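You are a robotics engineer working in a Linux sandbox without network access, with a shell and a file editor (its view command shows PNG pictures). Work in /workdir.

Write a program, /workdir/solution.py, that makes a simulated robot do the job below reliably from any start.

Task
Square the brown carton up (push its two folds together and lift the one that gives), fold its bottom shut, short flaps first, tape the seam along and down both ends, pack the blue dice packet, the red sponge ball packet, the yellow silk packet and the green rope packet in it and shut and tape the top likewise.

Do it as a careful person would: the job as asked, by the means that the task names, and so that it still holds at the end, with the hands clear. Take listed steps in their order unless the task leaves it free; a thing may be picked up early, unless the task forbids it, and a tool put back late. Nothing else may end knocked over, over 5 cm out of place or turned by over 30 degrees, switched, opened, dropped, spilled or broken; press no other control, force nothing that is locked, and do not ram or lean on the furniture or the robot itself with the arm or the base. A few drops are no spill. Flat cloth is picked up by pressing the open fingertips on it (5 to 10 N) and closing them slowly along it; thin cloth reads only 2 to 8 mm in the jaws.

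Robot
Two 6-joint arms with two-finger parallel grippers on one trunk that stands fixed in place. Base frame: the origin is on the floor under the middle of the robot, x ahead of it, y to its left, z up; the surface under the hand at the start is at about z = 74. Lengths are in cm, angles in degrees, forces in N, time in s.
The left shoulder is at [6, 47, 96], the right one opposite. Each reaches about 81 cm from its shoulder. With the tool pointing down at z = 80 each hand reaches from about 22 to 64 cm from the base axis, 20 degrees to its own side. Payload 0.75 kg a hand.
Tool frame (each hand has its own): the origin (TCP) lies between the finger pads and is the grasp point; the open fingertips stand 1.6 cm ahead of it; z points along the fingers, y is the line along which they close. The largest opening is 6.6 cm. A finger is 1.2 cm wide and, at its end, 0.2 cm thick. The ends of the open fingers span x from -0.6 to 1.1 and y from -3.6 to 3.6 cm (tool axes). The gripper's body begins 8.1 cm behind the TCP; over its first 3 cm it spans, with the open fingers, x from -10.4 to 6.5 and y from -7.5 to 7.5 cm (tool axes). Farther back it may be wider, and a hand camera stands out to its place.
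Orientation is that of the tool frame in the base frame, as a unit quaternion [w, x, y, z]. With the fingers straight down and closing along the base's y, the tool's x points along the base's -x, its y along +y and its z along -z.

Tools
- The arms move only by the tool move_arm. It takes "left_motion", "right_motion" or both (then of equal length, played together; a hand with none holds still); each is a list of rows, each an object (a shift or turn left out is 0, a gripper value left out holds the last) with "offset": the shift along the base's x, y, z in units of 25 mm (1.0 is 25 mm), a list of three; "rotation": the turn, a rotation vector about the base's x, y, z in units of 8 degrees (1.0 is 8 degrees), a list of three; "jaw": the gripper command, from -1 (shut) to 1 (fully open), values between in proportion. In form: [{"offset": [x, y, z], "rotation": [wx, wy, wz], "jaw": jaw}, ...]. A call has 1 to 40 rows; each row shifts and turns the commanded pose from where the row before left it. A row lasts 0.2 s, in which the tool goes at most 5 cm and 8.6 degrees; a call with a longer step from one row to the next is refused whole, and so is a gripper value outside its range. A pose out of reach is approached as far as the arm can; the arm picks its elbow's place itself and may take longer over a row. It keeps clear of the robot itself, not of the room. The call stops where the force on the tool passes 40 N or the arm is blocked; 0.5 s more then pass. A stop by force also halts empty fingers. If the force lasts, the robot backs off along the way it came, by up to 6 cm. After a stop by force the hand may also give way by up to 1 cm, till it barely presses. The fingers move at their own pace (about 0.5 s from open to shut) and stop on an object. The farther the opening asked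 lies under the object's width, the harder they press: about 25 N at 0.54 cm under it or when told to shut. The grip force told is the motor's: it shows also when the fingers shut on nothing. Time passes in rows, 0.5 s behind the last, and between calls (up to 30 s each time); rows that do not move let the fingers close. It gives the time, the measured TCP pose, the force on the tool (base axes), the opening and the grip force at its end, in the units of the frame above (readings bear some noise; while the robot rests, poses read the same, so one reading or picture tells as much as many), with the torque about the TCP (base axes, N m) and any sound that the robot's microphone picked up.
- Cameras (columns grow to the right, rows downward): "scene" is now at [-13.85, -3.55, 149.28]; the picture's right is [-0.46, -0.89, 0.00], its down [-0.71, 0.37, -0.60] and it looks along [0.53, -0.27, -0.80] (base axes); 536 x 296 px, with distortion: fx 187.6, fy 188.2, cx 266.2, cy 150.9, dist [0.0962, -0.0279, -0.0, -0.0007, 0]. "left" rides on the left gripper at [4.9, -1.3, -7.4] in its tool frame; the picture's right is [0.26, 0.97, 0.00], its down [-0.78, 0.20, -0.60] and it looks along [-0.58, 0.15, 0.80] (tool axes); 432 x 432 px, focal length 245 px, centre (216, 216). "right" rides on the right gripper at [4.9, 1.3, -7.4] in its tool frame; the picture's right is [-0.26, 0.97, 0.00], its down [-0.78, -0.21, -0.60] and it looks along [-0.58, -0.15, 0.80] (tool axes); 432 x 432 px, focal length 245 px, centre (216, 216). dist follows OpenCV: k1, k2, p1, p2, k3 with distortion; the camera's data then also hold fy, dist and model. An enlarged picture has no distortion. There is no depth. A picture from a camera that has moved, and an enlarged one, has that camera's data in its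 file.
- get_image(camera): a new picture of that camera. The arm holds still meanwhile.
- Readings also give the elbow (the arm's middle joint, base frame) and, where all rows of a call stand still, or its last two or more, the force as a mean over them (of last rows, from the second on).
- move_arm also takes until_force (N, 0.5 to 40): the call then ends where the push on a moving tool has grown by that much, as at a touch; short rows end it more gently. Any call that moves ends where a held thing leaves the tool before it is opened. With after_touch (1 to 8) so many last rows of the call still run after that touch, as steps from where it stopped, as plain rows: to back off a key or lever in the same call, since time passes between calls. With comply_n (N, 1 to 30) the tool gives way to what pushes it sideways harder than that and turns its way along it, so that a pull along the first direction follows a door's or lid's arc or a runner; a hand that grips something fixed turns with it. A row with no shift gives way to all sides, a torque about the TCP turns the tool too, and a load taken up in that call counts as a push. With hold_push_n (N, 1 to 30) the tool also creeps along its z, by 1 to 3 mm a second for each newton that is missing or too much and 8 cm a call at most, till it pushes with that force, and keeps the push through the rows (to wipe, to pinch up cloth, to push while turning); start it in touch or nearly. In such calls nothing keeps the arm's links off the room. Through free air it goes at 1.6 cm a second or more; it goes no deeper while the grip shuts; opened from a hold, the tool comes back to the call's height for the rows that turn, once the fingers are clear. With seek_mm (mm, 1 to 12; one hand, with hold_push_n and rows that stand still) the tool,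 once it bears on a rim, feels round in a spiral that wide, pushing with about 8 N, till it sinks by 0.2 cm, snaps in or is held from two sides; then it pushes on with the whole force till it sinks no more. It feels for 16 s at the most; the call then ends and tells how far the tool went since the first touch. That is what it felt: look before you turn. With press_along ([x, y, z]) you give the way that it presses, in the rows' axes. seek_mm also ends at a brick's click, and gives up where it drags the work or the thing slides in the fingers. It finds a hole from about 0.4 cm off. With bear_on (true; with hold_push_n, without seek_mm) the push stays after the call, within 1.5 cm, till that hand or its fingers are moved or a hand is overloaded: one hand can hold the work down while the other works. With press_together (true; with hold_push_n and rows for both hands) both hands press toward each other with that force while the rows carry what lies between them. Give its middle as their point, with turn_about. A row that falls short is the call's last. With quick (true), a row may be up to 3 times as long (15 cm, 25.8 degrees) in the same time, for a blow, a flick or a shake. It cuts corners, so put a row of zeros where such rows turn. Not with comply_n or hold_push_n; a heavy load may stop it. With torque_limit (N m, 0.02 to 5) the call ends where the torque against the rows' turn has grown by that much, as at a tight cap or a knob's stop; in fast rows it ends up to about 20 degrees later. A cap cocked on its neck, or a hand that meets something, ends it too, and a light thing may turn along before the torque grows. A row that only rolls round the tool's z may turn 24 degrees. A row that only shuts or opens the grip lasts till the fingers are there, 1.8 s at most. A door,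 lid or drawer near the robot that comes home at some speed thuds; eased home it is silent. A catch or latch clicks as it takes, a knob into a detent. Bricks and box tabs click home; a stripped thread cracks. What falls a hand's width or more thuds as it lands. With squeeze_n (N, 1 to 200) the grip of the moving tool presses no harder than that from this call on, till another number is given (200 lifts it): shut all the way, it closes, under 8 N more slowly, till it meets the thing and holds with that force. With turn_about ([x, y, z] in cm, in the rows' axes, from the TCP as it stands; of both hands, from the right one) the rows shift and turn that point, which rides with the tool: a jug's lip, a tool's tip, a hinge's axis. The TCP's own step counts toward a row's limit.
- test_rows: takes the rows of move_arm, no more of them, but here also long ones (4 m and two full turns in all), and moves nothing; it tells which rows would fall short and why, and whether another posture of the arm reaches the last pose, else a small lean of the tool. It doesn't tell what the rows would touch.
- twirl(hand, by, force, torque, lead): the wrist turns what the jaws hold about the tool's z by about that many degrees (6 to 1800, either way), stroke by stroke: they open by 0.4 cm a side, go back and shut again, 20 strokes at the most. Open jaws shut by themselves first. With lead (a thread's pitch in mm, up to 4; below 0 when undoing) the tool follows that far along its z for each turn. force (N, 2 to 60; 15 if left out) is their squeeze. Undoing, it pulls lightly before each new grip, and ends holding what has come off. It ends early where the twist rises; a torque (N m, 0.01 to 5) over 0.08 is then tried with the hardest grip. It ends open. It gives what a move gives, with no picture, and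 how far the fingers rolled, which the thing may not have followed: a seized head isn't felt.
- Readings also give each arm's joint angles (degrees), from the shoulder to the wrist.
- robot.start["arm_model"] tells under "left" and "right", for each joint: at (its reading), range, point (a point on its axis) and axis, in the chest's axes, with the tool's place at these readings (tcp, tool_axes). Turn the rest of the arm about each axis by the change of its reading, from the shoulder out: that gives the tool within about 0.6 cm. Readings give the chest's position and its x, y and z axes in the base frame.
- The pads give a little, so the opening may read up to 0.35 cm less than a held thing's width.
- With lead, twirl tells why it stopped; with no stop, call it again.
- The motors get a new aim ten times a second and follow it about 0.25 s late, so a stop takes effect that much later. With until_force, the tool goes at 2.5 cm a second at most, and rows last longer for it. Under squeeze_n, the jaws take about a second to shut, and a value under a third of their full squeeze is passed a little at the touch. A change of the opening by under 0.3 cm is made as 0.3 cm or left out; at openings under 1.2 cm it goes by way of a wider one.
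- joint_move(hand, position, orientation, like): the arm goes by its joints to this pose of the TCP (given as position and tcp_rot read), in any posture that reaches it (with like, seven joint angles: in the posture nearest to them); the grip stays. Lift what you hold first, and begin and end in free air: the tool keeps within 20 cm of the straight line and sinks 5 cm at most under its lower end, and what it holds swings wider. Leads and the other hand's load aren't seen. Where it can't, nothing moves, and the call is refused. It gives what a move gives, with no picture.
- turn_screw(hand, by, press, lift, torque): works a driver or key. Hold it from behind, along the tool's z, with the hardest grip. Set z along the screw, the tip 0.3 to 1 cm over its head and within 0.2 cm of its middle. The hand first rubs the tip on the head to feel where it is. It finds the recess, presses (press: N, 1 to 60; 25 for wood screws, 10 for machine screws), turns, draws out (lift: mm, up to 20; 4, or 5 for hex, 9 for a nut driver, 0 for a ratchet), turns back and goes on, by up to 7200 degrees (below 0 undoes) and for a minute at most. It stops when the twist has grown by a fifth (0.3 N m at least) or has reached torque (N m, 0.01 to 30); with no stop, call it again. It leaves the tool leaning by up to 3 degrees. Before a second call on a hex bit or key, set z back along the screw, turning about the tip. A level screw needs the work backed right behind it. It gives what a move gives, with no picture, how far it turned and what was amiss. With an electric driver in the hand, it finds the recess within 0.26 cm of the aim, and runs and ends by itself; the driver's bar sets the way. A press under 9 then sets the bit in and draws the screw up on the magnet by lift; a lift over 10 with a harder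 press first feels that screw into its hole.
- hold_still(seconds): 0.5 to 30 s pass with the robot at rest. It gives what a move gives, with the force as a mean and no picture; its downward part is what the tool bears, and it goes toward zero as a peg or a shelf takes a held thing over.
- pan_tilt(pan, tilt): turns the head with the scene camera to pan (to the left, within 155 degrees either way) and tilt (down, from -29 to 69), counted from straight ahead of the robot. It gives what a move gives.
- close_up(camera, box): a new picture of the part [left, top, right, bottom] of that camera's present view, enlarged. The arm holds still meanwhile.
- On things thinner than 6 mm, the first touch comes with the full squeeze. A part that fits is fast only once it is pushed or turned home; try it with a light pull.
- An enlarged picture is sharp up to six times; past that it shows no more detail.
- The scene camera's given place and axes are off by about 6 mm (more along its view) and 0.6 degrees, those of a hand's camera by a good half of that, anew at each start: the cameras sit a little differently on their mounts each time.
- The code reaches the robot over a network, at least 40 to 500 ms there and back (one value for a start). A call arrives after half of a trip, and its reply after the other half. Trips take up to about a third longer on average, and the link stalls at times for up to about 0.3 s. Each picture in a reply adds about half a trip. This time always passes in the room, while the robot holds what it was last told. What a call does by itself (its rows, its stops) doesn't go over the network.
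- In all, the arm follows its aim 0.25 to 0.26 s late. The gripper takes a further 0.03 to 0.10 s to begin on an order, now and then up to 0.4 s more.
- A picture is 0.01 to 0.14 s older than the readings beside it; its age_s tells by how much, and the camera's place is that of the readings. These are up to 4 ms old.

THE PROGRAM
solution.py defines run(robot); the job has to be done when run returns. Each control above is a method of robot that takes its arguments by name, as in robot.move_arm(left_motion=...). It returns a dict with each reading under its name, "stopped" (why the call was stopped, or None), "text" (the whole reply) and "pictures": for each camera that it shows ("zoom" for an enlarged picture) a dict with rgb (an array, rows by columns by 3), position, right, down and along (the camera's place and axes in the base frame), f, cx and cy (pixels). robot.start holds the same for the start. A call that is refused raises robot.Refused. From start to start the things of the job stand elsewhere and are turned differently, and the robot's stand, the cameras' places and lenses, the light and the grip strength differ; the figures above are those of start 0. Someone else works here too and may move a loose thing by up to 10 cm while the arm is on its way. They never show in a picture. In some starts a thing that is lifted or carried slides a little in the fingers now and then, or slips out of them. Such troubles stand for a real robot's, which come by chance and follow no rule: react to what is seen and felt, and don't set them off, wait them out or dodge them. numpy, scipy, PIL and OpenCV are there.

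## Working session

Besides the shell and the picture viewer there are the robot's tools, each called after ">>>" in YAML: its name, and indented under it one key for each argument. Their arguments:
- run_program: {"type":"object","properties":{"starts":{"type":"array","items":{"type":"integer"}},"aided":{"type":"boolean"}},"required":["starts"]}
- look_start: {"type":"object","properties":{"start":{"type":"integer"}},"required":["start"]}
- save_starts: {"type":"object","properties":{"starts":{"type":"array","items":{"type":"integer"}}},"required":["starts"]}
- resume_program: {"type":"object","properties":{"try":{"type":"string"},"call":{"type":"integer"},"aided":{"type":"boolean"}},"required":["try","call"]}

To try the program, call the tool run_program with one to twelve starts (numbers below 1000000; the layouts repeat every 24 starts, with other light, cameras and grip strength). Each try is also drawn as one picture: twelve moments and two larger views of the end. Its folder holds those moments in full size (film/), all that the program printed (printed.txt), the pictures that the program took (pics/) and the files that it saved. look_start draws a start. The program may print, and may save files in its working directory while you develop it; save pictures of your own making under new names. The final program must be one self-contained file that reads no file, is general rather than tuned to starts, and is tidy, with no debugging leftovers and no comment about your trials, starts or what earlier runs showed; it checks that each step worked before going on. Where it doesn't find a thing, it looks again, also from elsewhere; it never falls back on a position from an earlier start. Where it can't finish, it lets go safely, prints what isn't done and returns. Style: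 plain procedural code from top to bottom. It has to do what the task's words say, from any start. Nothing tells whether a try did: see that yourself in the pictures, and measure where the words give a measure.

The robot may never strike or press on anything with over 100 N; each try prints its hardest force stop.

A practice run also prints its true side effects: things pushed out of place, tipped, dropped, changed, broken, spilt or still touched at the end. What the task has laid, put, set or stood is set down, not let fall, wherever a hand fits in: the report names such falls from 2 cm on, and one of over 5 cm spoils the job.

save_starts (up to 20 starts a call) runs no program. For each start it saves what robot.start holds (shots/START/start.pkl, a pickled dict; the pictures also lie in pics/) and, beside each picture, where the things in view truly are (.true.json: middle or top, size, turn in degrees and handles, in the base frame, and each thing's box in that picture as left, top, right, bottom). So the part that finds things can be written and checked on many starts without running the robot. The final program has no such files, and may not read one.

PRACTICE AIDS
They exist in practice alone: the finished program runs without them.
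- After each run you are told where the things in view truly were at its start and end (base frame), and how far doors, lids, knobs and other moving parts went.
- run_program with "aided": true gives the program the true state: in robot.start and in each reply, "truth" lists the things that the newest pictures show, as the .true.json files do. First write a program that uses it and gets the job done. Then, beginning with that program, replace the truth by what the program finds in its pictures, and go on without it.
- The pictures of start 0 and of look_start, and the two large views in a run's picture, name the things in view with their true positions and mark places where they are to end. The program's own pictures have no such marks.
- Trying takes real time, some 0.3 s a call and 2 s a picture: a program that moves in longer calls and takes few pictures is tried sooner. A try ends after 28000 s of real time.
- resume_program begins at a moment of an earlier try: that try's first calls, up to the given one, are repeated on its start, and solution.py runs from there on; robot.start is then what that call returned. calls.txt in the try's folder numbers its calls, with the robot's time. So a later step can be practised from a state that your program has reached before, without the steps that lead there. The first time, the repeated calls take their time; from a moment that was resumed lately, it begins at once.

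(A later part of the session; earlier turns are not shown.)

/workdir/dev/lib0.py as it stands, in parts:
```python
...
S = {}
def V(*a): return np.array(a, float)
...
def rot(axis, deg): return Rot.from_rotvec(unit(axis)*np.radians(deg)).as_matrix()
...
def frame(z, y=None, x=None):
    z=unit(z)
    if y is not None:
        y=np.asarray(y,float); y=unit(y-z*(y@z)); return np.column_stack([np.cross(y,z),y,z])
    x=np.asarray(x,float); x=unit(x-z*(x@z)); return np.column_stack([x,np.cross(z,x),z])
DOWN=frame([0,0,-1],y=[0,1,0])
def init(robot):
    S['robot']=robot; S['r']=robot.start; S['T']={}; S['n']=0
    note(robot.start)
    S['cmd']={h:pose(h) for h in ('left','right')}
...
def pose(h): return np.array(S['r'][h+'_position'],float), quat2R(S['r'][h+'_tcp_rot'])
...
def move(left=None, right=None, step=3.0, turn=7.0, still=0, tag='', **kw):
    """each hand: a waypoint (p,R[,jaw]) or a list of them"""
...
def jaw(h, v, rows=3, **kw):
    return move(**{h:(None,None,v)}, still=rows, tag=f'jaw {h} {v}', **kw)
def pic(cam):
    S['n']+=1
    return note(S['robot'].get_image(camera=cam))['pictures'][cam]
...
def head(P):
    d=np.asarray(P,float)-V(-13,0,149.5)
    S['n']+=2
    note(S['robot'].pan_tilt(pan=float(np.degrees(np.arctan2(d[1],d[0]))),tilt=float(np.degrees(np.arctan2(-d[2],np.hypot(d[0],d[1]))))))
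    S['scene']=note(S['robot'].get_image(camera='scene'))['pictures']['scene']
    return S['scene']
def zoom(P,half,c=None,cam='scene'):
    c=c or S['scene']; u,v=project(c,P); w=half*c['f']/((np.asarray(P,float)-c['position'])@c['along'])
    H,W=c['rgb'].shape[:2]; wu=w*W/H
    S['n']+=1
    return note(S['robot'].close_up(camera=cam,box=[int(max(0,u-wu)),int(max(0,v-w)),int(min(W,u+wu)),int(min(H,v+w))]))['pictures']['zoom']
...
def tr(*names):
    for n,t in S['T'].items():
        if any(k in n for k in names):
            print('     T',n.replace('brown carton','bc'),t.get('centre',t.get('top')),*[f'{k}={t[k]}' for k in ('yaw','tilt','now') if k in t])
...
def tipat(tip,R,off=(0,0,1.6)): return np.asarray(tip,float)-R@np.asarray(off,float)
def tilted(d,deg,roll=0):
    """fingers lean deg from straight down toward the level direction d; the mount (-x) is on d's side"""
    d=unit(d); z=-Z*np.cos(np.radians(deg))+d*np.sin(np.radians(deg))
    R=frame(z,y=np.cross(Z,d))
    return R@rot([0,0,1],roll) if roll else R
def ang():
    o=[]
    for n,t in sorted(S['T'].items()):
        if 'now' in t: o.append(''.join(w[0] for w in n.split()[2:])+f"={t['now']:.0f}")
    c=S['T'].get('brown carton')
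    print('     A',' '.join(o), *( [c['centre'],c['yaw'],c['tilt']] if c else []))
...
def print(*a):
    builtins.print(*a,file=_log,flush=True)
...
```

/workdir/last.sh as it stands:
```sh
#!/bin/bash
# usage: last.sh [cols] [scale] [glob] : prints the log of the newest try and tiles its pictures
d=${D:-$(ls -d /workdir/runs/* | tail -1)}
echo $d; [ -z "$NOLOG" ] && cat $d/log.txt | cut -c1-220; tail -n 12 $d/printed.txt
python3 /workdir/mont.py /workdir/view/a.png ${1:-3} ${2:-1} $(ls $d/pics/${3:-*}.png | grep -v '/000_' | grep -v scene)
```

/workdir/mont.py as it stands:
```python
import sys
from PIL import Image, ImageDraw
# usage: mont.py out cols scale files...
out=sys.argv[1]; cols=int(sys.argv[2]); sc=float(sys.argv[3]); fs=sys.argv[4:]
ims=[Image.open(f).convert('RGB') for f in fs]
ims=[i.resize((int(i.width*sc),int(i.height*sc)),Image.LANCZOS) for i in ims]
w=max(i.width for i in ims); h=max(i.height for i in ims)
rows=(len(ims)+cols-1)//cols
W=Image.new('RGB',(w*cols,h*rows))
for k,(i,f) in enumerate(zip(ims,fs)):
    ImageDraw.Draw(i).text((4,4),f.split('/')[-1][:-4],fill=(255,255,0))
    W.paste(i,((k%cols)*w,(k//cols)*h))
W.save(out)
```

```bash
cd /workdir; ./last.sh 4 0.8
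```

```text
/workdir/runs/009_start21
[1]  t=3.2 | l p[ 30.4  34.9 108.2] e[ 0.4 -0.1  0.2] a0.2 F[ 7.5 -4.   3.2] g6.61 | r p[ 38.7 -40.7  91.5] e[-0.1 -0.1  0.6] a1.0 F[1.2 0.6 4.1] g6.61
[4]  t=5.9 | r p[ 38.5 -40.8  82.6] e[-0.3 -0.1  0.7] a1.0 F[0.8 0.3 4.1] g6.61
[6]  t=7.8 | r p[ 38.5 -40.7  76.7] e[-0.3 -0.1  0.7] a1.2 F[ 2.8 -0.4  4.6] g6.61
[9] jaw right -1 t=10.3 | r p[ 38.5 -40.6  76.6] e[-0.3 -0.   0.6] a1.0 F[-1.   0.6  4.4] g2.17
     T red tape gun [44.3, -37.6, 76.9] yaw=12.0 tilt=0
32.7
[11]  t=12.6 | r p[ 37.7 -40.8  80.4] e[-1.1 -0.2 -0.5] a2.1 F[  0.5   0.9 -12.5] g2.17
     T red tape gun [43.7, -37.9, 79.5] yaw=11.0 tilt=10
[13]  t=15.4 | r p[ 38.1 -40.8  88.3] e[-0.7 -0.2 -0.6] a2.2 F[  2.5   0.1 -11.2] g2.15
     T red tape gun [43.6, -37.9, 84.6] yaw=11.0 tilt=34
```

View /workdir/view/a.png

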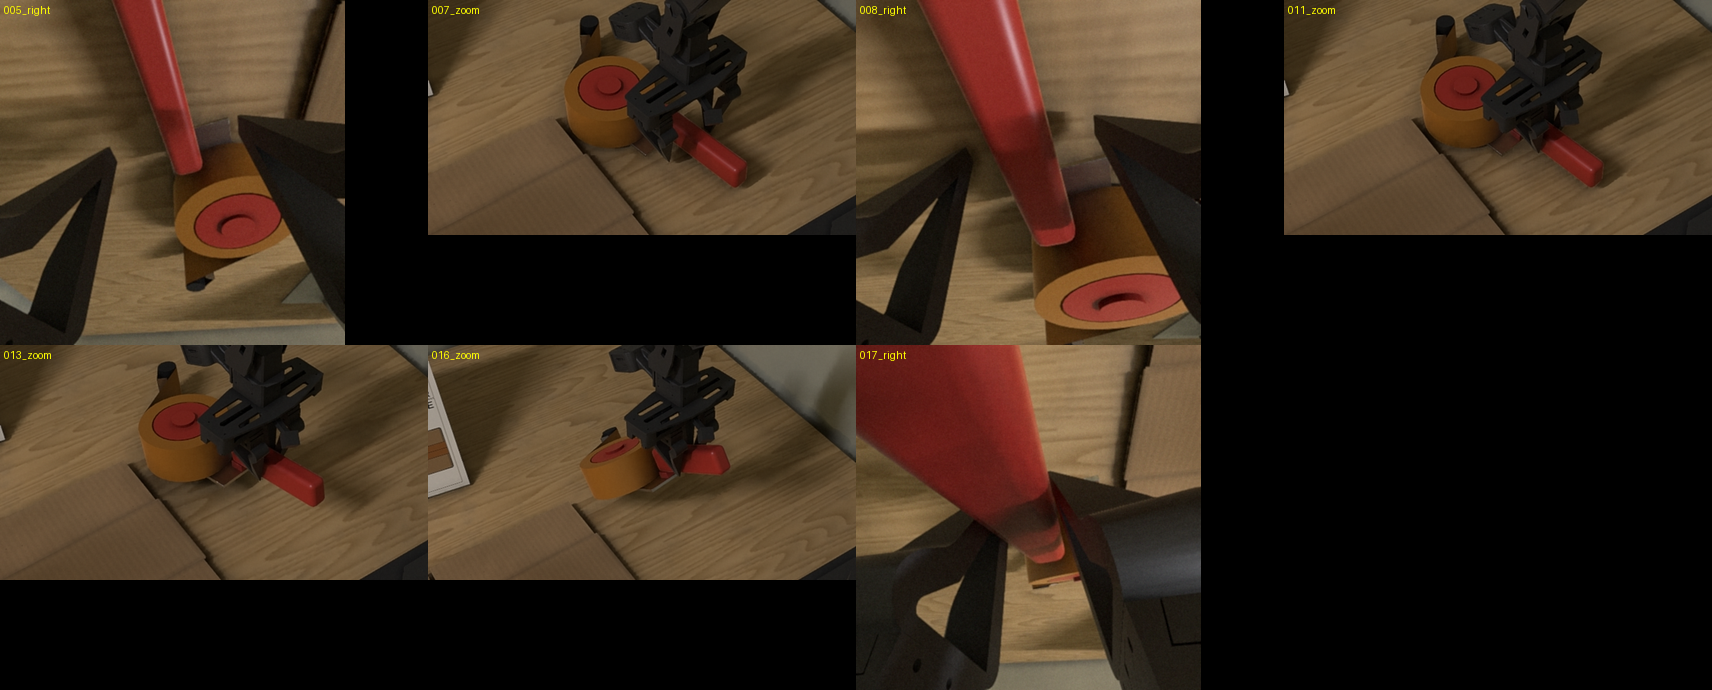

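```bash
cd /workdir; cat > dev/e5.py <<'EOF'
def run(robot):
    init(robot)
    g=S['T']['red tape gun']; G=V(*g['centre']); RG=rot(Z,g['yaw']); gx,gy=RG[:,0],RG[:,1]
    Hd=G+RG@V(-10.5,-1.8,0)
    R=tilted(gx,0)
    move(left=([30,35,108],DOWN), right=(Hd+Z*14,R))
    head(G+Z*10); 
    move(right=(Hd-R[:,2]*5,R))
    move(right=(Hd+R[:,2]*0.9,R),step=1)
    jaw('right',-1,6); tr('gun'); print(S['r']['right_finger_force'])
    T=G+gx*15; T[2]=74
    for a in (20,40,55):
        move(right=(T+rot(gy,a)@(Hd-T),R),step=1.5,still=2); zoom(G+Z*10,20); tr('gun')
    p=S['cmd']['right'][0]
    move(right=(p+Z*5,R),step=1,still=5); zoom(G+Z*14,20); tr('gun');pic('right')
    for a in (15,30,45):
        move(right=(p+Z*7,tilted(gx,a)),step=1,turn=3,still=5); zoom(G+Z*14,20); tr('gun');pic('right')
EOF
cat dev/lib0.py dev/e5.py > solution.py
```

```text
(no output)
```

>>> run_program:
  starts: [21]
  aided: true

```text
start 21: the program ran to its end; ended at 28 s after 24 calls; force stops 0; side effects: post gun is still touched; picture: runs/010_start21/film.png
truly, at the start (base frame, cm): brown carton middle [37.4, -4.2, 74.2], turned -88.0 degrees; blue dice packet middle [34.2, 18.6, 76.0], turned -86.0 degrees; brown carton inside top [33.0, -4.3, 81.8], turned -88.0 degrees; red sponge ball packet middle [40.6, 24.2, 76.5], turned -91.0 degrees; yellow silk packet middle [47.3, 19.4, 75.8], turned -87.0 degrees; green rope packet middle [53.5, 23.5, 76.3], turned -92.0 degrees; brown carton left bottom flap middle [28.8, -1.0, 74.8], turned to 0.0 degrees (shut 90.0, open 0.0); brown carton front bottom flap middle [28.5, -4.5, 74.2], turned to 0.0 degrees (shut 90.0, open 0.0); stock tray middle [43.7, 21.3, 74.6], turned -89.0 degrees; brown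 carton left wall middle [37.3, -0.7, 74.8], turned to 2.0 degrees (shut 90.0, open 0.0); brown carton back bottom flap middle [29.1, -19.5, 75.1], turned to 0.0 degrees (shut 90.0, open 0.0); brown carton back wall middle [38.0, -19.2, 75.1], turned to 178.0 degrees (shut 90.0, open 0.0); brown carton left top flap middle [45.8, -0.4, 74.8], turned to 0.0 degrees (shut 90.0, open 0.0); brown carton front top flap middle [46.3, -3.9, 74.2], turned to 0.0 degrees (shut 90.0, open 0.0); brown carton back top flap middle [46.8, -18.8, 75.1], turned to 0.0 degrees (shut 90.0, open 0.0); red tape gun middle [44.3, -37.6, 76.9], turned 12.0 degrees
truly, at the end (base frame, cm): brown carton middle [37.4, -4.2, 74.2], turned -88.0 degrees; blue dice packet middle [34.2, 18.6, 76.0], turned -86.0 degrees; brown carton inside top [33.0, -4.3, 81.8], turned -88.0 degrees; red sponge ball packet middle [40.6, 24.2, 76.5], turned -91.0 degrees; yellow silk packet middle [47.3, 19.4, 75.8], turned -87.0 degrees; green rope packet middle [53.5, 23.5, 76.3], turned -92.0 degrees; red tape gun middle [52.4, -35.8, 91.7], turned 15.0 degrees; brown carton back top flap middle [46.8, -18.8, 75.1], turned to 0.0 degrees (shut 90.0, open 0.0); brown carton back wall middle [38.0, -19.2, 75.1], turned to 178.0 degrees (shut 90.0, open 0.0); brown carton back bottom flap middle [29.1, -19.5, 75.1], turned to 0.0 degrees (shut 90.0, open 0.0); stock tray middle [43.7, 21.3, 74.6], turned -89.0 degrees; red t-shirt middle [59.4, 52.6, 79.0], its own corners (two of the hem, then the upper outer ends) [[55.1, 42.8, 74.6], [56.9, 46.0, 74.5], [63.4, 43.0, 77.4], [61.9, 43.0, 74.8]], the middle of its top edge [61.6, 58.4, 82.3], 12% lying open
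truly, parts that move: brown carton left bottom flap turns from 90 (shut) to 0 (open) degrees: 0 at the start, 0 to 0 on the way, 0 at the end; brown carton front bottom flap turns from 90 (shut) to 0 (open) degrees: 0 at the start, 0 to 0 on the way, 0 at the end; brown carton left wall turns from 90 (shut) to 0 (open) degrees: 2 at the start, 2 to 2 on the way, 2 at the end; brown carton back bottom flap turns from 90 (shut) to 0 (open) degrees: 0 at the start, 0 to 0 on the way, 0 at the end; brown carton back wall turns from 90 (shut) to 0 (open) degrees: 178 at the start, 178 to 178 on the way, 178 at the end; brown carton left top flap turns from 90 (shut) to 0 (open) degrees: 0 at the start, 0 to 0 on the way, 0 at the end; brown carton front top flap turns from 90 (shut) to 0 (open) degrees: 0 at the start, 0 to 0 on the way, 0 at the end; brown carton back top flap turns from 90 (shut) to 0 (open) degrees: 0 at the start, 0 to 0 on the way, 0 at the end
```

```bash
cd /workdir; ./last.sh 4 0.8
```

```text
/workdir/runs/010_start21
[1]  t=3.2 | l p[ 30.4  34.9 108.2] e[ 0.4 -0.1  0.2] a0.2 F[ 7.5 -4.   3.2] g6.61 | r p[ 34.3 -41.6  91.6] e[-0.1 -0.1  0.7] a1.1 F[0.9 0.6 4.2] g6.61
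[4]  t=5.9 | r p[ 34.1 -41.6  82.6] e[-0.3 -0.1  0.7] a1.3 F[ 1.3 -0.2  4.1] g6.61
[5]  t=7.7 | r p[ 34.1 -41.6  76.7] e[-0.3 -0.1  0.7] a1.4 F[2.  0.1 4.5] g6.61
[6] jaw right -1 t=10.1 | r p[ 34.  -41.6  76.7] e[-0.4 -0.   0.7] a0.9 F[-1.3 -1.2  5.3] g2.17
     T red tape gun [44.3, -37.6, 76.9] yaw=12.0 tilt=0
32.8
[7]  t=12.4 | r p[ 36.1 -41.2  85.1] e[-0.8 -0.1 -0.3] a2.0 F[  1.5  -0.6 -11.9] g2.15
     T red tape gun [46.3, -37.4, 81.6] yaw=11.0 tilt=19
[9]  t=14.7 | r p[ 41.5 -40.1  92.7] e[-0.5 -0.2  0.1] a1.2 F[-10.   -2.5  -5.3] g2.17
     T red tape gun [50.3, -36.5, 85.5] yaw=12.0 tilt=39
[11]  t=16.7 | r p[ 46.9 -39.1  96.6] e[-0.5 -0.3  0. ] a1.5 F[-12.4  -2.3  -6.4] g2.17
     T red tape gun [54.1, -35.8, 87.4] yaw=12.0 tilt=52
[13]  t=19.4 | r p[ 47.  -38.9 100.6] e[-0.3 -0.1 -0.9] a2.4 F[  0.4   0.2 -10. ] g2.17
     T red tape gun [51.3, -36.0, 89.3] yaw=15.0 tilt=70
[16]  t=22.1 | r p[ 47.3 -38.8 102.6] e[-0.1  0.  -1. ] a2.6 F[11.1  1.2 -2.6] g2.17
     T red tape gun [51.5, -35.9, 91.2] yaw=15.0 tilt=72
[19]  t=24.9 | r p[ 47.2 -38.8 102.7] e[-0.1 -0.  -0.9] a2.6 F[11.9  2.5 -2.5] g2.17
     T red tape gun [51.8, -35.8, 91.3] yaw=16.0 tilt=72
[22]  t=27.6 | r p[ 47.1 -38.8 102.6] e[-0.3 -0.  -1. ] a2.6 F[11.8  3.2 -2.9] g2.15
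     T red tape gun [52.4, -35.8, 91.7] yaw=15.0 tilt=68
```

View /workdir/view/a.png

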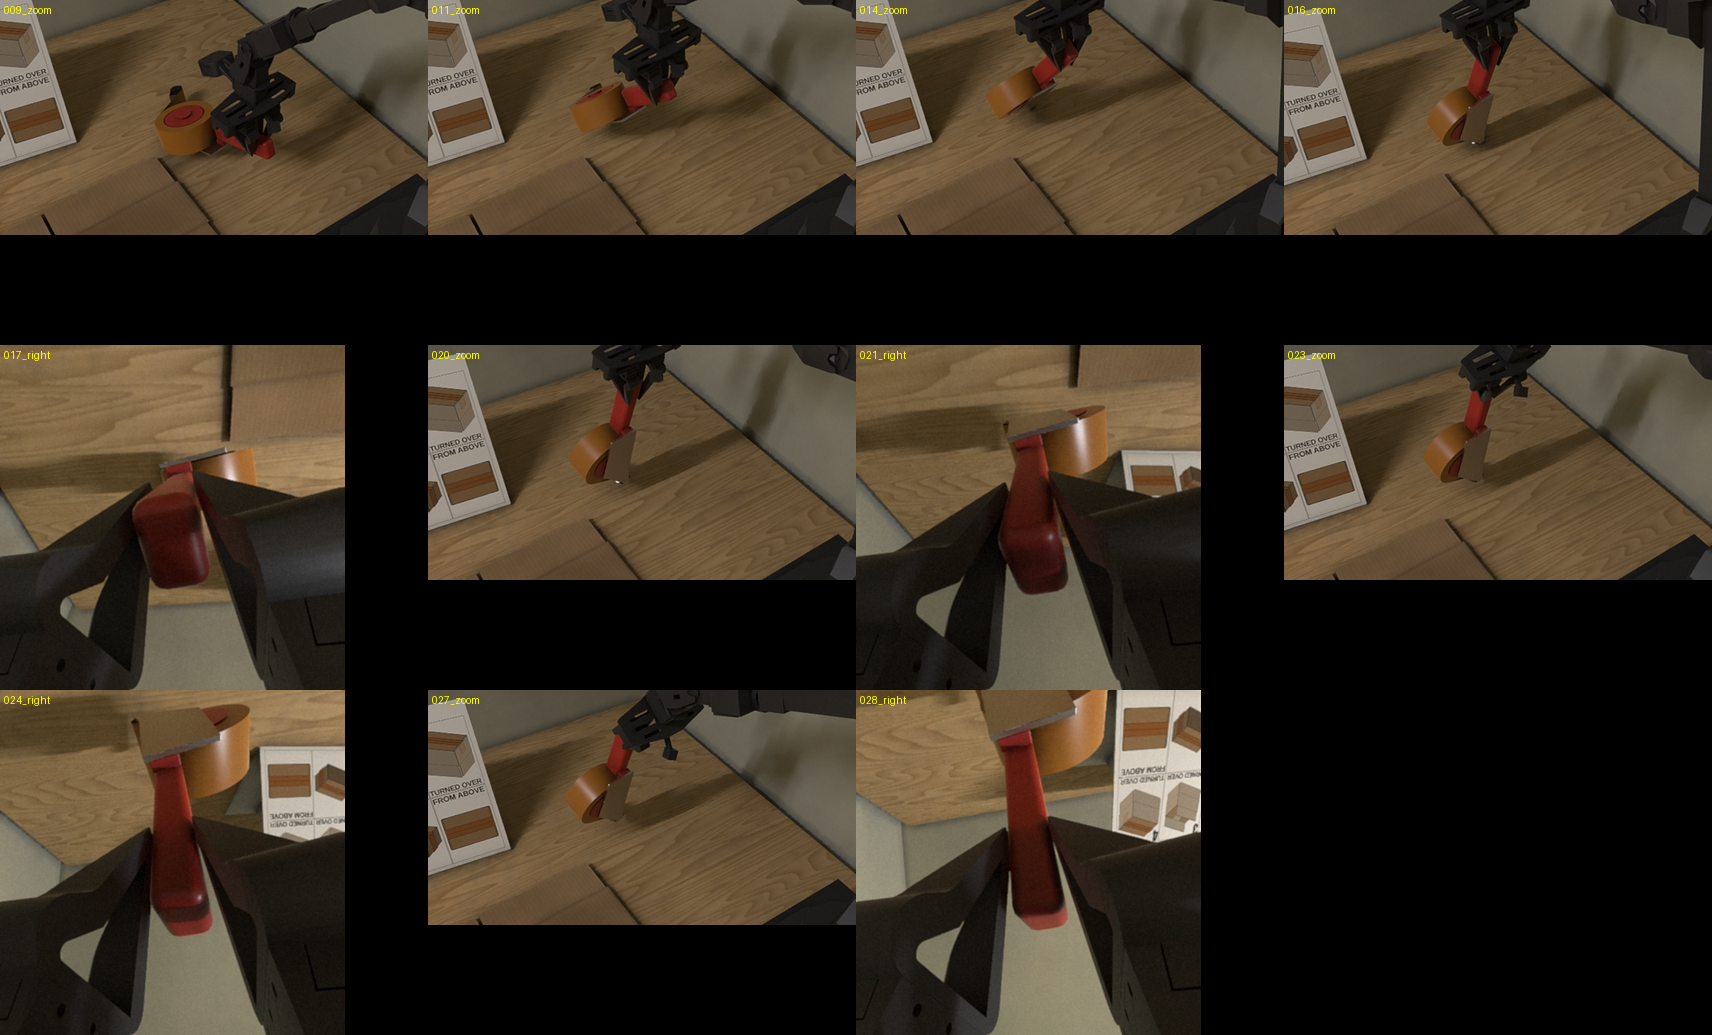

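```bash
cd /workdir; cat > dev/e6.py <<'EOF'
def run(robot):
    init(robot)
    ROL=V(0,-3.2,24.9)
    def gp(c,th,trav=V(0,-1,0),psi=3):
        # roller centre at c, handle leaning th toward travel
        R=frame(-Z,y=-trav); R=rot(np.cross(Z,trav),th)@R
        Rt=R@rot([0,1,0],psi)
        return (c-R@ROL,Rt)
    c=V(46,-36,75.25)
    head(c+Z*8+V(0,-8,0))
    def look(h=12,P=None): zoom((c if P is None else P)+Z*h*.55,h); tr('gun')
    move(right=gp(c+Z*4,10),step=1.5,turn=4,still=2); look(18)
    move(right=gp(c+Z*1,10),step=.5,still=2); look(7)
    move(right=gp(c+Z*-1.5,10),step=.5,still=2); look(7)
    for k in (1,2,3):
        move(right=gp(c+V(0,-4*k,-1.5),10),step=.5,still=0); look(9,c+V(0,-2*k,0))
    c2=c+V(0,-12,0)
    move(right=gp(c2+Z*3,10),step=.5); look(9,c+V(0,-6,0))
    move(right=gp(c2+Z*3+V(0,-4,0),10),step=.5); look(10,c+V(0,-8,0))
EOF
cat dev/lib0.py dev/e6.py > solution.py
```

```text
(no output)
```

>>> resume_program:
  try: "010_start21"
  call: 16
  aided: true

```text
start 21: the program ran to its end; ended at 41 s after 18 calls; force stops 0; side effects: post gun is still touched; picture: runs/011_start21/film.png
truly, at the start (base frame, cm): brown carton middle [37.4, -4.2, 74.2], turned -88.0 degrees; blue dice packet middle [34.2, 18.6, 76.0], turned -86.0 degrees; brown carton inside top [33.0, -4.3, 81.8], turned -88.0 degrees; red sponge ball packet middle [40.6, 24.2, 76.5], turned -91.0 degrees; yellow silk packet middle [47.3, 19.4, 75.8], turned -87.0 degrees; green rope packet middle [53.5, 23.5, 76.3], turned -92.0 degrees; brown carton left bottom flap middle [28.8, -1.0, 74.8], turned to 0.0 degrees (shut 90.0, open 0.0); brown carton front bottom flap middle [28.5, -4.5, 74.2], turned to 0.0 degrees (shut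 90.0, open 0.0); stock tray middle [43.7, 21.3, 74.6], turned -89.0 degrees; brown carton left wall middle [37.3, -0.7, 74.8], turned to 2.0 degrees (shut 90.0, open 0.0); brown carton back bottom flap middle [29.1, -19.5, 75.1], turned to 0.0 degrees (shut 90.0, open 0.0); brown carton back wall middle [38.0, -19.2, 75.1], turned to 178.0 degrees (shut 90.0, open 0.0); brown carton left top flap middle [45.8, -0.4, 74.8], turned to 0.0 degrees (shut 90.0, open 0.0); brown carton front top flap middle [46.3, -3.9, 74.2], turned to 0.0 degrees (shut 90.0, open 0.0); brown carton back top flap middle [46.8, -18.8, 75.1], turned to 0.0 degrees (shut 90.0, open 0.0); red tape gun middle [44.3, -37.6, 76.9], turned 12.0 degrees
truly, at the end (base frame, cm): brown carton middle [37.4, -4.2, 74.2], turned -88.0 degrees; blue dice packet middle [34.2, 18.6, 76.0], turned -86.0 degrees; brown carton inside top [33.0, -4.3, 81.8], turned -88.0 degrees; red sponge ball packet middle [40.6, 24.2, 76.5], turned -91.0 degrees; yellow silk packet middle [47.3, 19.4, 75.8], turned -87.0 degrees; green rope packet middle [53.5, 23.5, 76.3], turned -92.0 degrees; red tape gun middle [48.6, -49.4, 92.8], turned 48.0 degrees; stock tray middle [43.7, 21.3, 74.6], turned -89.0 degrees; brown carton right top flap middle [46.6, -22.4, 74.4], turned to -0.0 degrees (shut 90.0, open 0.0); red t-shirt middle [59.4, 52.6, 79.0], its own corners (two of the hem, then the upper outer ends) [[55.1, 42.8, 74.6], [56.9, 46.0, 74.5], [63.4, 43.0, 77.4], [61.9, 43.0, 74.8]], the middle of its top edge [61.6, 58.4, 82.3], 12% lying open
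truly, parts that move: brown carton left bottom flap turns from 90 (shut) to 0 (open) degrees: 0 at the start, 0 to 0 on the way, 0 at the end; brown carton front bottom flap turns from 90 (shut) to 0 (open) degrees: 0 at the start, 0 to 0 on the way, 0 at the end; brown carton left wall turns from 90 (shut) to 0 (open) degrees: 2 at the start, 2 to 2 on the way, 2 at the end; brown carton back bottom flap turns from 90 (shut) to 0 (open) degrees: 0 at the start, 0 to 0 on the way, 0 at the end; brown carton back wall turns from 90 (shut) to 0 (open) degrees: 178 at the start, 178 to 178 on the way, 178 at the end; brown carton left top flap turns from 90 (shut) to 0 (open) degrees: 0 at the start, 0 to 0 on the way, 0 at the end; brown carton front top flap turns from 90 (shut) to 0 (open) degrees: 0 at the start, 0 to 0 on the way, 0 at the end; brown carton back top flap turns from 90 (shut) to 0 (open) degrees: 0 at the start, 0 to 0 on the way, 0 at the end
```

```bash
cd /workdir; ./last.sh 3 1
```

```text
/workdir/runs/011_start21
[3]  t=25.4 | r p[ 45.8 -37.2 105.2] e[-0.2 -0.   0.8] a1.8 F[-11.4  -1.2  -9.8] g2.17
     T red tape gun [47.6, -33.4, 93.3] yaw=69.0 tilt=87
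[5]  t=27.7 | r p[ 45.8 -37.4 102.5] e[-0.2 -0.2  1.1] a2.0 F[ 0.   0.2 -0.4] g2.17
     T red tape gun [47.6, -33.6, 90.6] yaw=68.0 tilt=86
[7]  t=29.8 | r p[ 46.1 -37.2 101.8] e[0.1 0.  2.9] a4.2 F[ 4.  -0.3 20.4] g2.17
     T red tape gun [48.4, -33.2, 90.1] yaw=59.0 tilt=84
[9]  t=32.0 | r p[ 46.1 -40.3 101.3] e[0.1 0.9 2.5] a4.2 F[ 2.5  2.1 13.4] g2.26
     T red tape gun [48.4, -35.1, 90.3] yaw=70.0 tilt=84
[11]  t=34.3 | r p[ 46.2 -44.3 101.2] e[0.2 0.9 2.4] a4.3 F[ 1.   2.2 10.6] g2.29
     T red tape gun [48.6, -39.0, 90.3] yaw=69.0 tilt=83
[13]  t=36.5 | r p[ 46.1 -48.1 101.1] e[0.1 1.1 2.3] a4.5 F[-4.5  3.1 12. ] g2.29
     T red tape gun [48.6, -42.7, 90.2] yaw=67.0 tilt=82
[15]  t=39.0 | r p[ 45.8 -49.1 103.9] e[-0.2  0.1  0.6] a1.3 F[-8.2  1.3 -9.5] g2.17
     T red tape gun [48.5, -45.3, 92.5] yaw=50.0 tilt=82
[17]  t=41.2 | r p[ 45.8 -53.1 104.3] e[-0.2  0.1  1. ] a1.8 F[-12.2   4.   -9.6] g2.17
     T red tape gun [48.6, -49.4, 92.8] yaw=48.0 tilt=82
```

View /workdir/view/a.png

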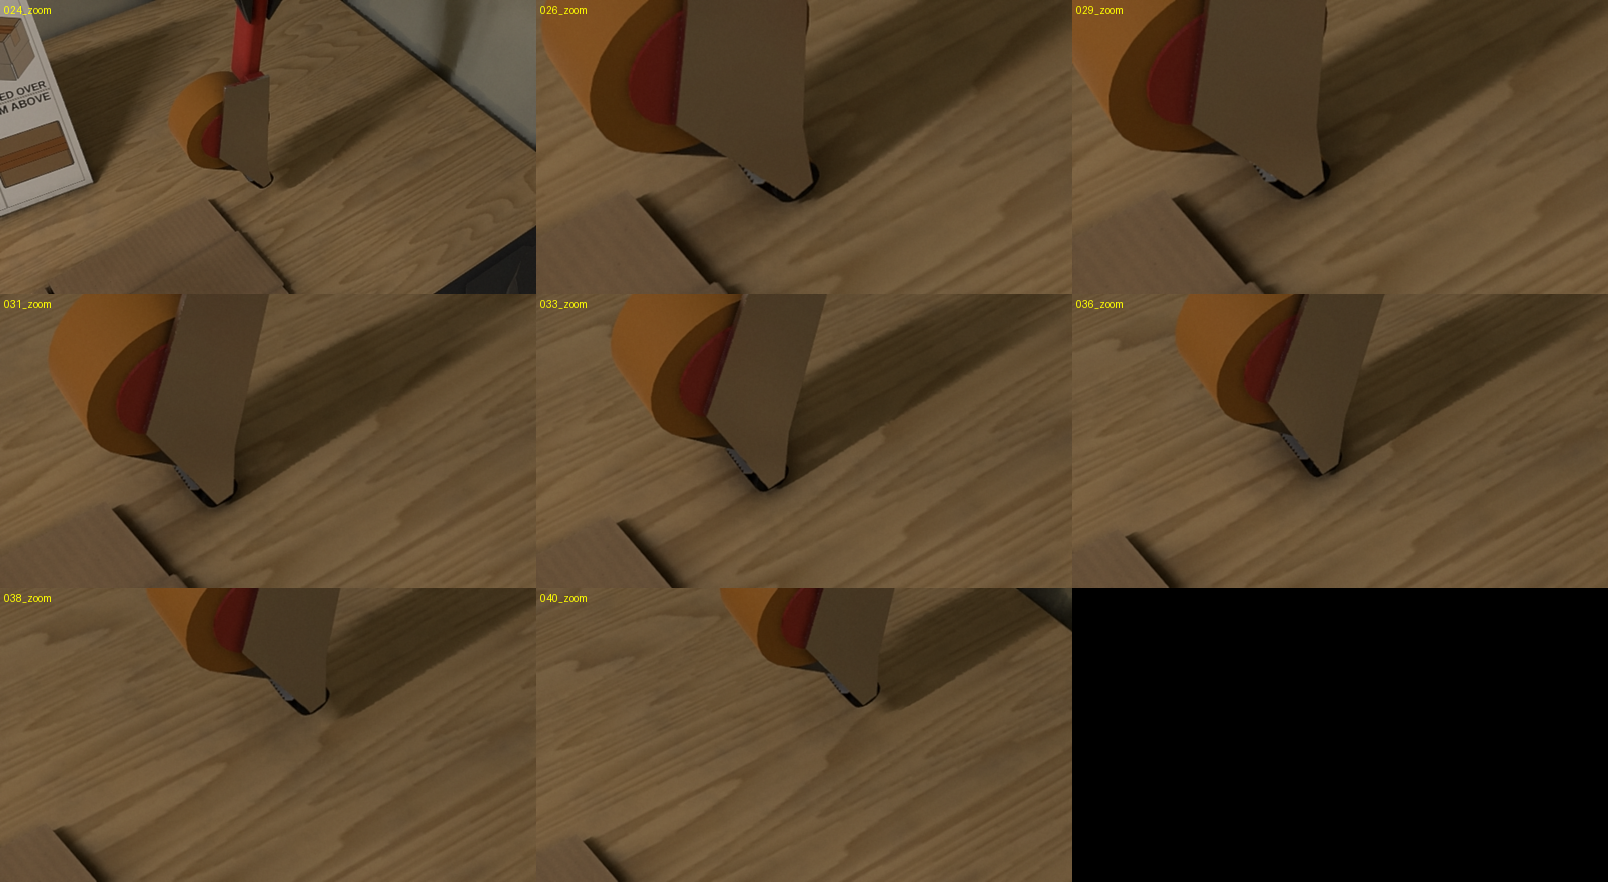

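```bash
cd /workdir; cat > dev/e6.py <<'EOF'
def run(robot):
    init(robot)
    ROL=V(0,-3.2,24.3)
    def gp(c,th,trav=V(0,-1,0),psi=3):
        # roller centre at c, handle leaning th toward travel
        R=frame(-Z,y=-trav); R=rot(np.cross(Z,trav),th)@R
        Rt=R@rot([0,1,0],psi)
        return (c-R@ROL,Rt)
    c=V(38,-14,76.5)
    head(c+Z*8+V(0,-8,0))
    def look(h=12,P=None): zoom((c if P is None else P)+Z*h*.4,h); tr('gun','back wall')
    RL=tilted([0.3,-1,0],45)
    move(left=(tipat([37,3,82],RL),RL,-1)); move(left=(tipat([37,3,74.0],RL),RL,-1),step=.7)
    move(right=gp(c+Z*4,20),step=1.5,turn=4,still=2)
    move(right=gp(c+Z*1,20),step=.5,still=2); look(7)
    move(right=gp(c+Z*-1.0,20),step=.5,still=2); look(7)
    for k in (1,2,3):
        move(right=gp(c+V(0,-4*k,-1.0),20),step=.5,still=0); look(9,c+V(0,-2*k,0))
    c2=c+V(0,-12,0)
    move(right=gp(c2+Z*3,20),step=.5); look(9,c+V(0,-6,0))
    move(right=gp(c2+Z*3+V(0,-4,0),20),step=.5); look(10,c+V(0,-8,0))
    move(right=gp(c2+Z*9+V(0,-4,0),20),step=.5); look(10,c+V(0,-8,0))
    move(right=gp(c2+Z*15+V(0,-4,0),20),step=.5); look(12,c+V(0,-8,0))
EOF
cat dev/lib0.py dev/e6.py > solution.py
```

```text
(no output)
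```

>>> resume_program:
  try: "010_start21"
  call: 16
  aided: true

```text
start 21: the program ran to its end; ended at 55 s after 23 calls; force stops 0; side effects: post carton left is still touched; post gun is still touched; picture: runs/012_start21/film.png
truly, at the start (base frame, cm): brown carton middle [37.4, -4.2, 74.2], turned -88.0 degrees; blue dice packet middle [34.2, 18.6, 76.0], turned -86.0 degrees; brown carton inside top [33.0, -4.3, 81.8], turned -88.0 degrees; red sponge ball packet middle [40.6, 24.2, 76.5], turned -91.0 degrees; yellow silk packet middle [47.3, 19.4, 75.8], turned -87.0 degrees; green rope packet middle [53.5, 23.5, 76.3], turned -92.0 degrees; brown carton left bottom flap middle [28.8, -1.0, 74.8], turned to 0.0 degrees (shut 90.0, open 0.0); brown carton front bottom flap middle [28.5, -4.5, 74.2], turned to 0.0 degrees (shut 90.0, open 0.0); stock tray middle [43.7, 21.3, 74.6], turned -89.0 degrees; brown carton left wall middle [37.3, -0.7, 74.8], turned to 2.0 degrees (shut 90.0, open 0.0); brown carton back bottom flap middle [29.1, -19.5, 75.1], turned to 0.0 degrees (shut 90.0, open 0.0); brown carton back wall middle [38.0, -19.2, 75.1], turned to 178.0 degrees (shut 90.0, open 0.0); brown carton left top flap middle [45.8, -0.4, 74.8], turned to 0.0 degrees (shut 90.0, open 0.0); brown carton front top flap middle [46.3, -3.9, 74.2], turned to 0.0 degrees (shut 90.0, open 0.0); brown carton back top flap middle [46.8, -18.8, 75.1], turned to 0.0 degrees (shut 90.0, open 0.0); red tape gun middle [44.3, -37.6, 76.9], turned 12.0 degrees
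truly, at the end (base frame, cm): brown carton middle [38.0, -5.3, 74.2], turned -88.0 degrees; blue dice packet middle [34.2, 18.6, 76.0], turned -86.0 degrees; brown carton inside top [33.5, -5.4, 81.8], turned -88.0 degrees; red sponge ball packet middle [40.6, 24.2, 76.5], turned -91.0 degrees; yellow silk packet middle [47.3, 19.4, 75.8], turned -87.0 degrees; green rope packet middle [53.5, 23.5, 76.3], turned -92.0 degrees; brown carton left wall middle [37.9, -1.8, 74.8], turned to 2.0 degrees (shut 90.0, open 0.0); brown carton left bottom flap middle [29.4, -2.0, 74.8], turned to 0.0 degrees (shut 90.0, open 0.0); brown carton front bottom flap middle [29.1, -5.6, 74.2], turned to 0.1 degrees (shut 90.0, open 0.0); brown carton left top flap middle [46.4, -1.5, 74.8], turned to 0.0 degrees (shut 90.0, open 0.0); brown carton front top flap middle [46.9, -5.0, 74.2], turned to 0.1 degrees (shut 90.0, open 0.0); red tape gun middle [39.2, -29.6, 105.3], turned 88.0 degrees; stock tray middle [43.7, 21.3, 74.6], turned -89.0 degrees; brown carton back wall middle [38.5, -20.3, 75.1], turned to 178.0 degrees (shut 90.0, open 0.0); brown carton back bottom flap middle [29.6, -20.6, 75.1], turned to 0.0 degrees (shut 90.0, open 0.0); brown carton back top flap middle [47.4, -20.0, 75.1], turned to 0.0 degrees (shut 90.0, open 0.0)
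truly, parts that move: brown carton left bottom flap turns from 90 (shut) to 0 (open) degrees: 0 at the start, 0 to 0 on the way, 0 at the end; brown carton front bottom flap turns from 90 (shut) to 0 (open) degrees: 0 at the start, 0 to 0.1 on the way, 0.1 at the end; brown carton left wall turns from 90 (shut) to 0 (open) degrees: 2 at the start, 2 to 2 on the way, 2 at the end; brown carton back bottom flap turns from 90 (shut) to 0 (open) degrees: 0 at the start, 0 to 0 on the way, 0 at the end; brown carton back wall turns from 90 (shut) to 0 (open) degrees: 178 at the start, 178 to 178 on the way, 178 at the end; brown carton left top flap turns from 90 (shut) to 0 (open) degrees: 0 at the start, 0 to 0 on the way, 0 at the end; brown carton front top flap turns from 90 (shut) to 0 (open) degrees: 0 at the start, 0 to 0.1 on the way, 0.1 at the end; brown carton back top flap turns from 90 (shut) to 0 (open) degrees: 0 at the start, 0 to 0 on the way, 0 at the end
```

```bash
cd /workdir; ./last.sh 3 1
```

```text
/workdir/runs/012_start21
[3]  t=26.8 | l p[36.2  4.6 82.9] e[-0.5  0.5 -0.2] a0.7 F[-5.7  5.5  4.7] g0.0
[4]  t=29.8 | l p[36.8  3.8 76.8] e[ 0.1 -0.3  1.6] a2.2 F[-7.3  9.6 22.3] g0.0
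[5]  t=33.7 | r p[ 38.  -19.6 105.2] e[-0.  -0.3  0.8] a2.3 F[-10.1  -5.3  -9. ] g2.17
[6]  t=35.9 | r p[ 38.  -19.5 102.6] e[-0.  -0.2  1.2] a2.4 F[2.4 0.7 2.9] g2.17
     T red tape gun [38.5, -13.6, 91.5] yaw=98.0 tilt=93
     T bc back wall [38.5, -20.2, 75.1] now=178.0
[8]  t=37.8 | r p[ 38.1 -19.  102.1] e[0.1 0.3 2.7] a3.6 F[ 3.9  1.6 15.6] g2.17
     T red tape gun [39.0, -12.4, 91.4] yaw=92.0 tilt=91
     T bc back wall [38.5, -20.2, 75.1] now=178.0
[10]  t=40.0 | r p[ 38.  -22.5 101.2] e[0.  0.8 1.8] a3.0 F[7.2 4.9 8.6] g2.29
     T red tape gun [38.9, -15.1, 91.3] yaw=91.0 tilt=90
     T bc back wall [38.5, -20.2, 75.1] now=178.0
[12]  t=42.2 | r p[ 38.1 -26.6 101.3] e[0.1 0.7 1.8] a3.1 F[6.8 5.  7.3] g2.29
     T red tape gun [39.1, -19.2, 91.3] yaw=90.0 tilt=90
     T bc back wall [38.5, -20.2, 75.1] now=178.0
[14]  t=44.5 | r p[ 38.2 -30.8 101.3] e[0.2 0.5 1.8] a3.0 F[7.4 3.9 5.7] g2.29
     T red tape gun [39.2, -23.4, 91.3] yaw=90.0 tilt=90
     T bc back wall [38.5, -20.2, 75.1] now=178.0
[16]  t=46.7 | r p[ 37.9 -31.4 103.7] e[-0.1 -0.1  0.3] a1.4 F[-1.6  0.6 -9.1] g2.17
     T red tape gun [38.9, -25.5, 92.6] yaw=91.0 tilt=91
     T bc back wall [38.5, -20.2, 75.1] now=178.0
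[18]  t=49.0 | r p[ 38.2 -35.3 104.1] e[0.2 0.  0.6] a1.8 F[12.4  3.4 -2.9] g2.17
     T red tape gun [39.3, -29.5, 93.0] yaw=90.0 tilt=90
     T bc back wall [38.5, -20.2, 75.1] now=178.0
[20]  t=52.2 | r p[ 38.  -35.4 110. ] e[ 0.  -0.1  0.6] a1.5 F[ -3.3  -0.7 -10.6] g2.17
     T red tape gun [39.1, -29.6, 98.9] yaw=90.0 tilt=90
     T bc back wall [38.5, -20.3, 75.1] now=178.0
[22]  t=55.2 | r p[ 38.  -35.4 116.3] e[-0.  -0.1  0.9] a2.0 F[ -9.4  -0.9 -13. ] g2.17
     T red tape gun [39.2, -29.6, 105.3] yaw=88.0 tilt=90
     T bc back wall [38.5, -20.3, 75.1] now=178.0
```

View /workdir/view/a.png

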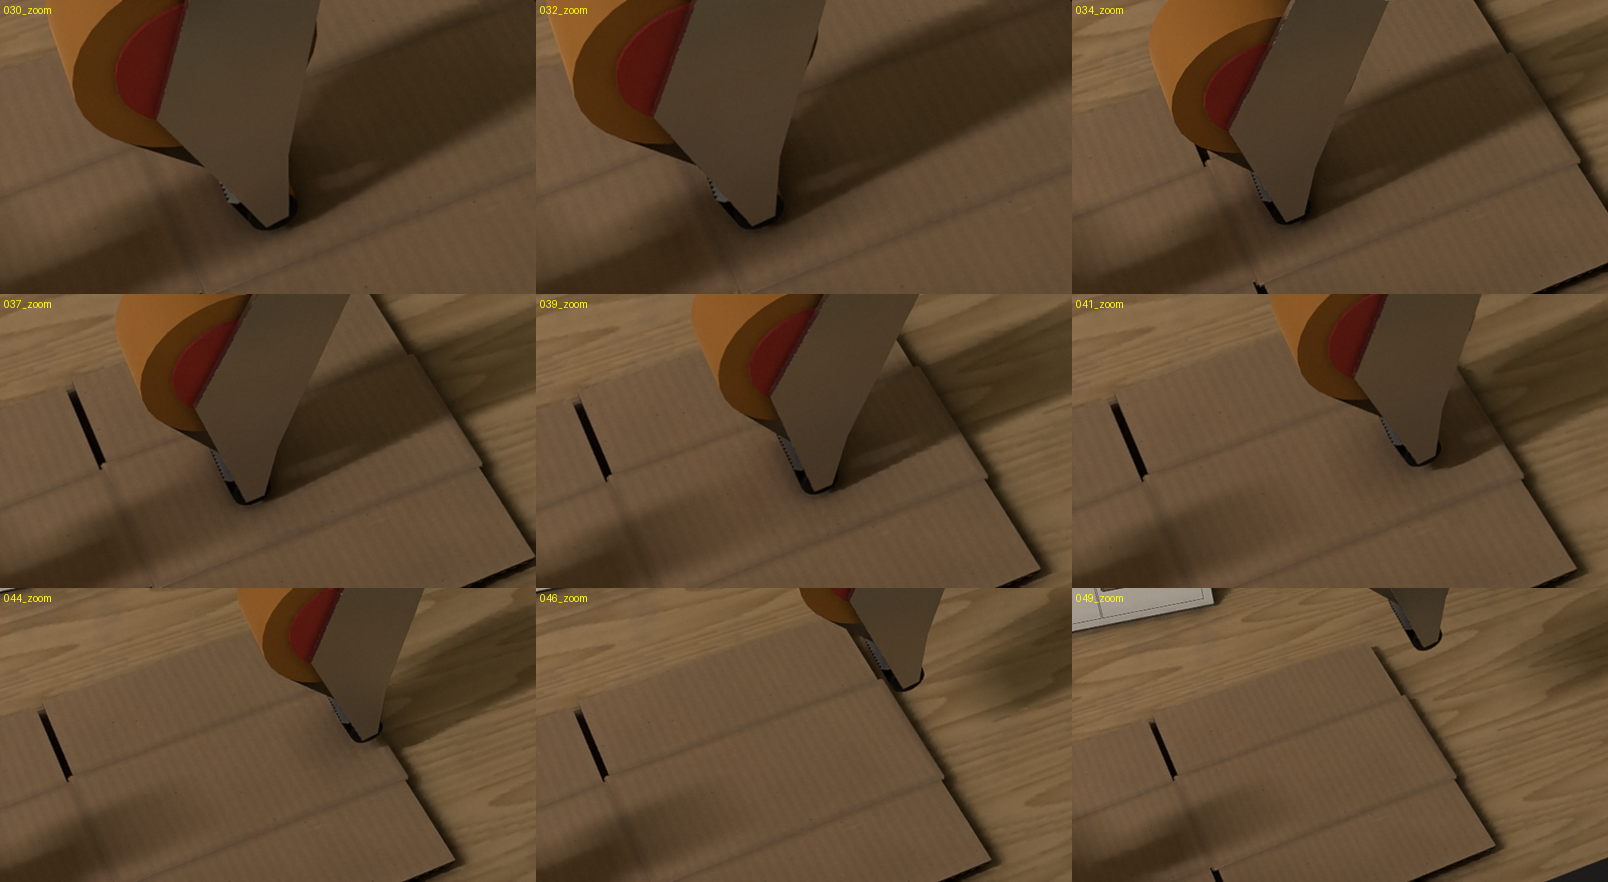

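```bash
cd /workdir; cat > dev/e4.py <<'EOF'
def run(robot):
    init(robot)
    C=V(38.1,-3,74); u=rot(Z,-92)[:,0]; w=np.cross(Z,u); H=C+11*u
    head(C+Z*7)
    def look(t=''): zoom(C+Z*7-u*2,17); print(t); ang()
    pl,RL=pose('left'); pr,RR=pose('right')
    tip=pr+RR[:,2]*1.6; d=tip-H; print(d@u,d@Z,d@w)
    a0=83
    def arc(a,depth): 
        return tipat(tip+15*(u*(np.cos(np.radians(a))-np.cos(np.radians(a0)))+Z*(np.sin(np.radians(a))-np.sin(np.radians(a0))))-depth*Z-1.0*u,RR)
    move(right=(arc(85,1.7),RR),step=1)
    move(left=(pl-u*10+Z*14,RL),step=2); look()
    for a in (95,105,115,125,135):
        move(right=(arc(a,1.7),RR),step=.7); look(a)
    for a in (120,105,95):
        move(right=(arc(a,1.2),RR),step=.7); look(a)
    move(right=(arc(95,-4),RR),step=.7); look('free')
EOF
cat dev/lib0.py dev/e4.py > solution.py
```

```text
(no output)
```

>>> resume_program:
  try: "006_start21"
  call: 21
  aided: true

```text
start 21: the program ran to its end; ended at 39 s after 23 calls; force stops 3, the hardest at 42 N; side effects: none; picture: runs/013_start21/film.png
truly, at the start (base frame, cm): brown carton middle [37.4, -4.2, 74.2], turned -88.0 degrees; blue dice packet middle [34.2, 18.6, 76.0], turned -86.0 degrees; brown carton inside top [33.0, -4.3, 81.8], turned -88.0 degrees; red sponge ball packet middle [40.6, 24.2, 76.5], turned -91.0 degrees; yellow silk packet middle [47.3, 19.4, 75.8], turned -87.0 degrees; green rope packet middle [53.5, 23.5, 76.3], turned -92.0 degrees; brown carton left bottom flap middle [28.8, -1.0, 74.8], turned to 0.0 degrees (shut 90.0, open 0.0); brown carton front bottom flap middle [28.5, -4.5, 74.2], turned to 0.0 degrees (shut 90.0, open 0.0); stock tray middle [43.7, 21.3, 74.6], turned -89.0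 degrees; brown carton left wall middle [37.3, -0.7, 74.8], turned to 2.0 degrees (shut 90.0, open 0.0); brown carton back bottom flap middle [29.1, -19.5, 75.1], turned to 0.0 degrees (shut 90.0, open 0.0); brown carton back wall middle [38.0, -19.2, 75.1], turned to 178.0 degrees (shut 90.0, open 0.0); brown carton left top flap middle [45.8, -0.4, 74.8], turned to 0.0 degrees (shut 90.0, open 0.0); brown carton front top flap middle [46.3, -3.9, 74.2], turned to 0.0 degrees (shut 90.0, open 0.0); brown carton back top flap middle [46.8, -18.8, 75.1], turned to 0.0 degrees (shut 90.0, open 0.0); red tape gun middle [44.3, -37.6, 76.9], turned 12.0 degrees
truly, at the end (base frame, cm): brown carton middle [38.7, -0.4, 74.2], turned -90.0 degrees; blue dice packet middle [34.4, 19.6, 76.0], turned -87.0 degrees; red sponge ball packet middle [40.8, 25.0, 76.5], turned -92.0 degrees; yellow silk packet middle [47.4, 20.1, 75.8], turned -88.0 degrees; green rope packet middle [53.6, 24.1, 76.3], turned -93.0 degrees; brown carton back wall middle [38.7, -3.2, 89.3], turned to 100.8 degrees (shut 90.0, open 0.0); brown carton right wall middle [38.6, -13.0, 81.7], turned to 79.2 degrees (shut 90.0, open 0.0); brown carton left wall middle [38.7, 9.4, 81.8], turned to 79.2 degrees (shut 90.0, open 0.0); brown carton back top flap middle [47.5, -3.2, 89.3], turned to 0.0 degrees (shut 90.0, open 0.0); brown carton right top flap middle [47.1, -13.0, 81.7], turned to -0.0 degrees (shut 90.0, open 0.0); brown carton back bottom flap middle [29.8, -3.1, 89.3], turned to 0.0 degrees (shut 90.0, open 0.0); brown carton left bottom flap middle [30.2, 9.4, 81.8], turned to 1.1 degrees (shut 90.0, open 0.0); brown carton right bottom flap middle [30.1, -12.9, 81.7], turned to -0.0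 degrees (shut 90.0, open 0.0); brown carton left top flap middle [47.2, 9.4, 81.8], turned to 0.0 degrees (shut 90.0, open 0.0); stock tray middle [43.8, 22.1, 74.6], turned -90.0 degrees; brown carton front top flap middle [47.6, -0.4, 74.2], turned to 0.2 degrees (shut 90.0, open 0.0)
truly, parts that move: brown carton left bottom flap turns from 90 (shut) to 0 (open) degrees: 0 at the start, 0 to 1.1 on the way, 1.1 at the end; brown carton front bottom flap turns from 90 (shut) to 0 (open) degrees: 0 at the start, 0 to 0.2 on the way, 0.2 at the end; brown carton left wall turns from 90 (shut) to 0 (open) degrees: 2 at the start, 2 to 135 on the way, 79.2 at the end; brown carton back bottom flap turns from 90 (shut) to 0 (open) degrees: 0 at the start, 0 to 0 on the way, 0 at the end; brown carton back wall turns from 90 (shut) to 0 (open) degrees: 178 at the start, 45 to 178 on the way, 100.8 at the end; brown carton left top flap turns from 90 (shut) to 0 (open) degrees: 0 at the start, 0 to 0 on the way, 0 at the end; brown carton front top flap turns from 90 (shut) to 0 (open) degrees: 0 at the start, 0 to 0.2 on the way, 0.2 at the end; brown carton back top flap turns from 90 (shut) to 0 (open) degrees: 0 at the start, 0 to 0 on the way, 0 at the end
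```

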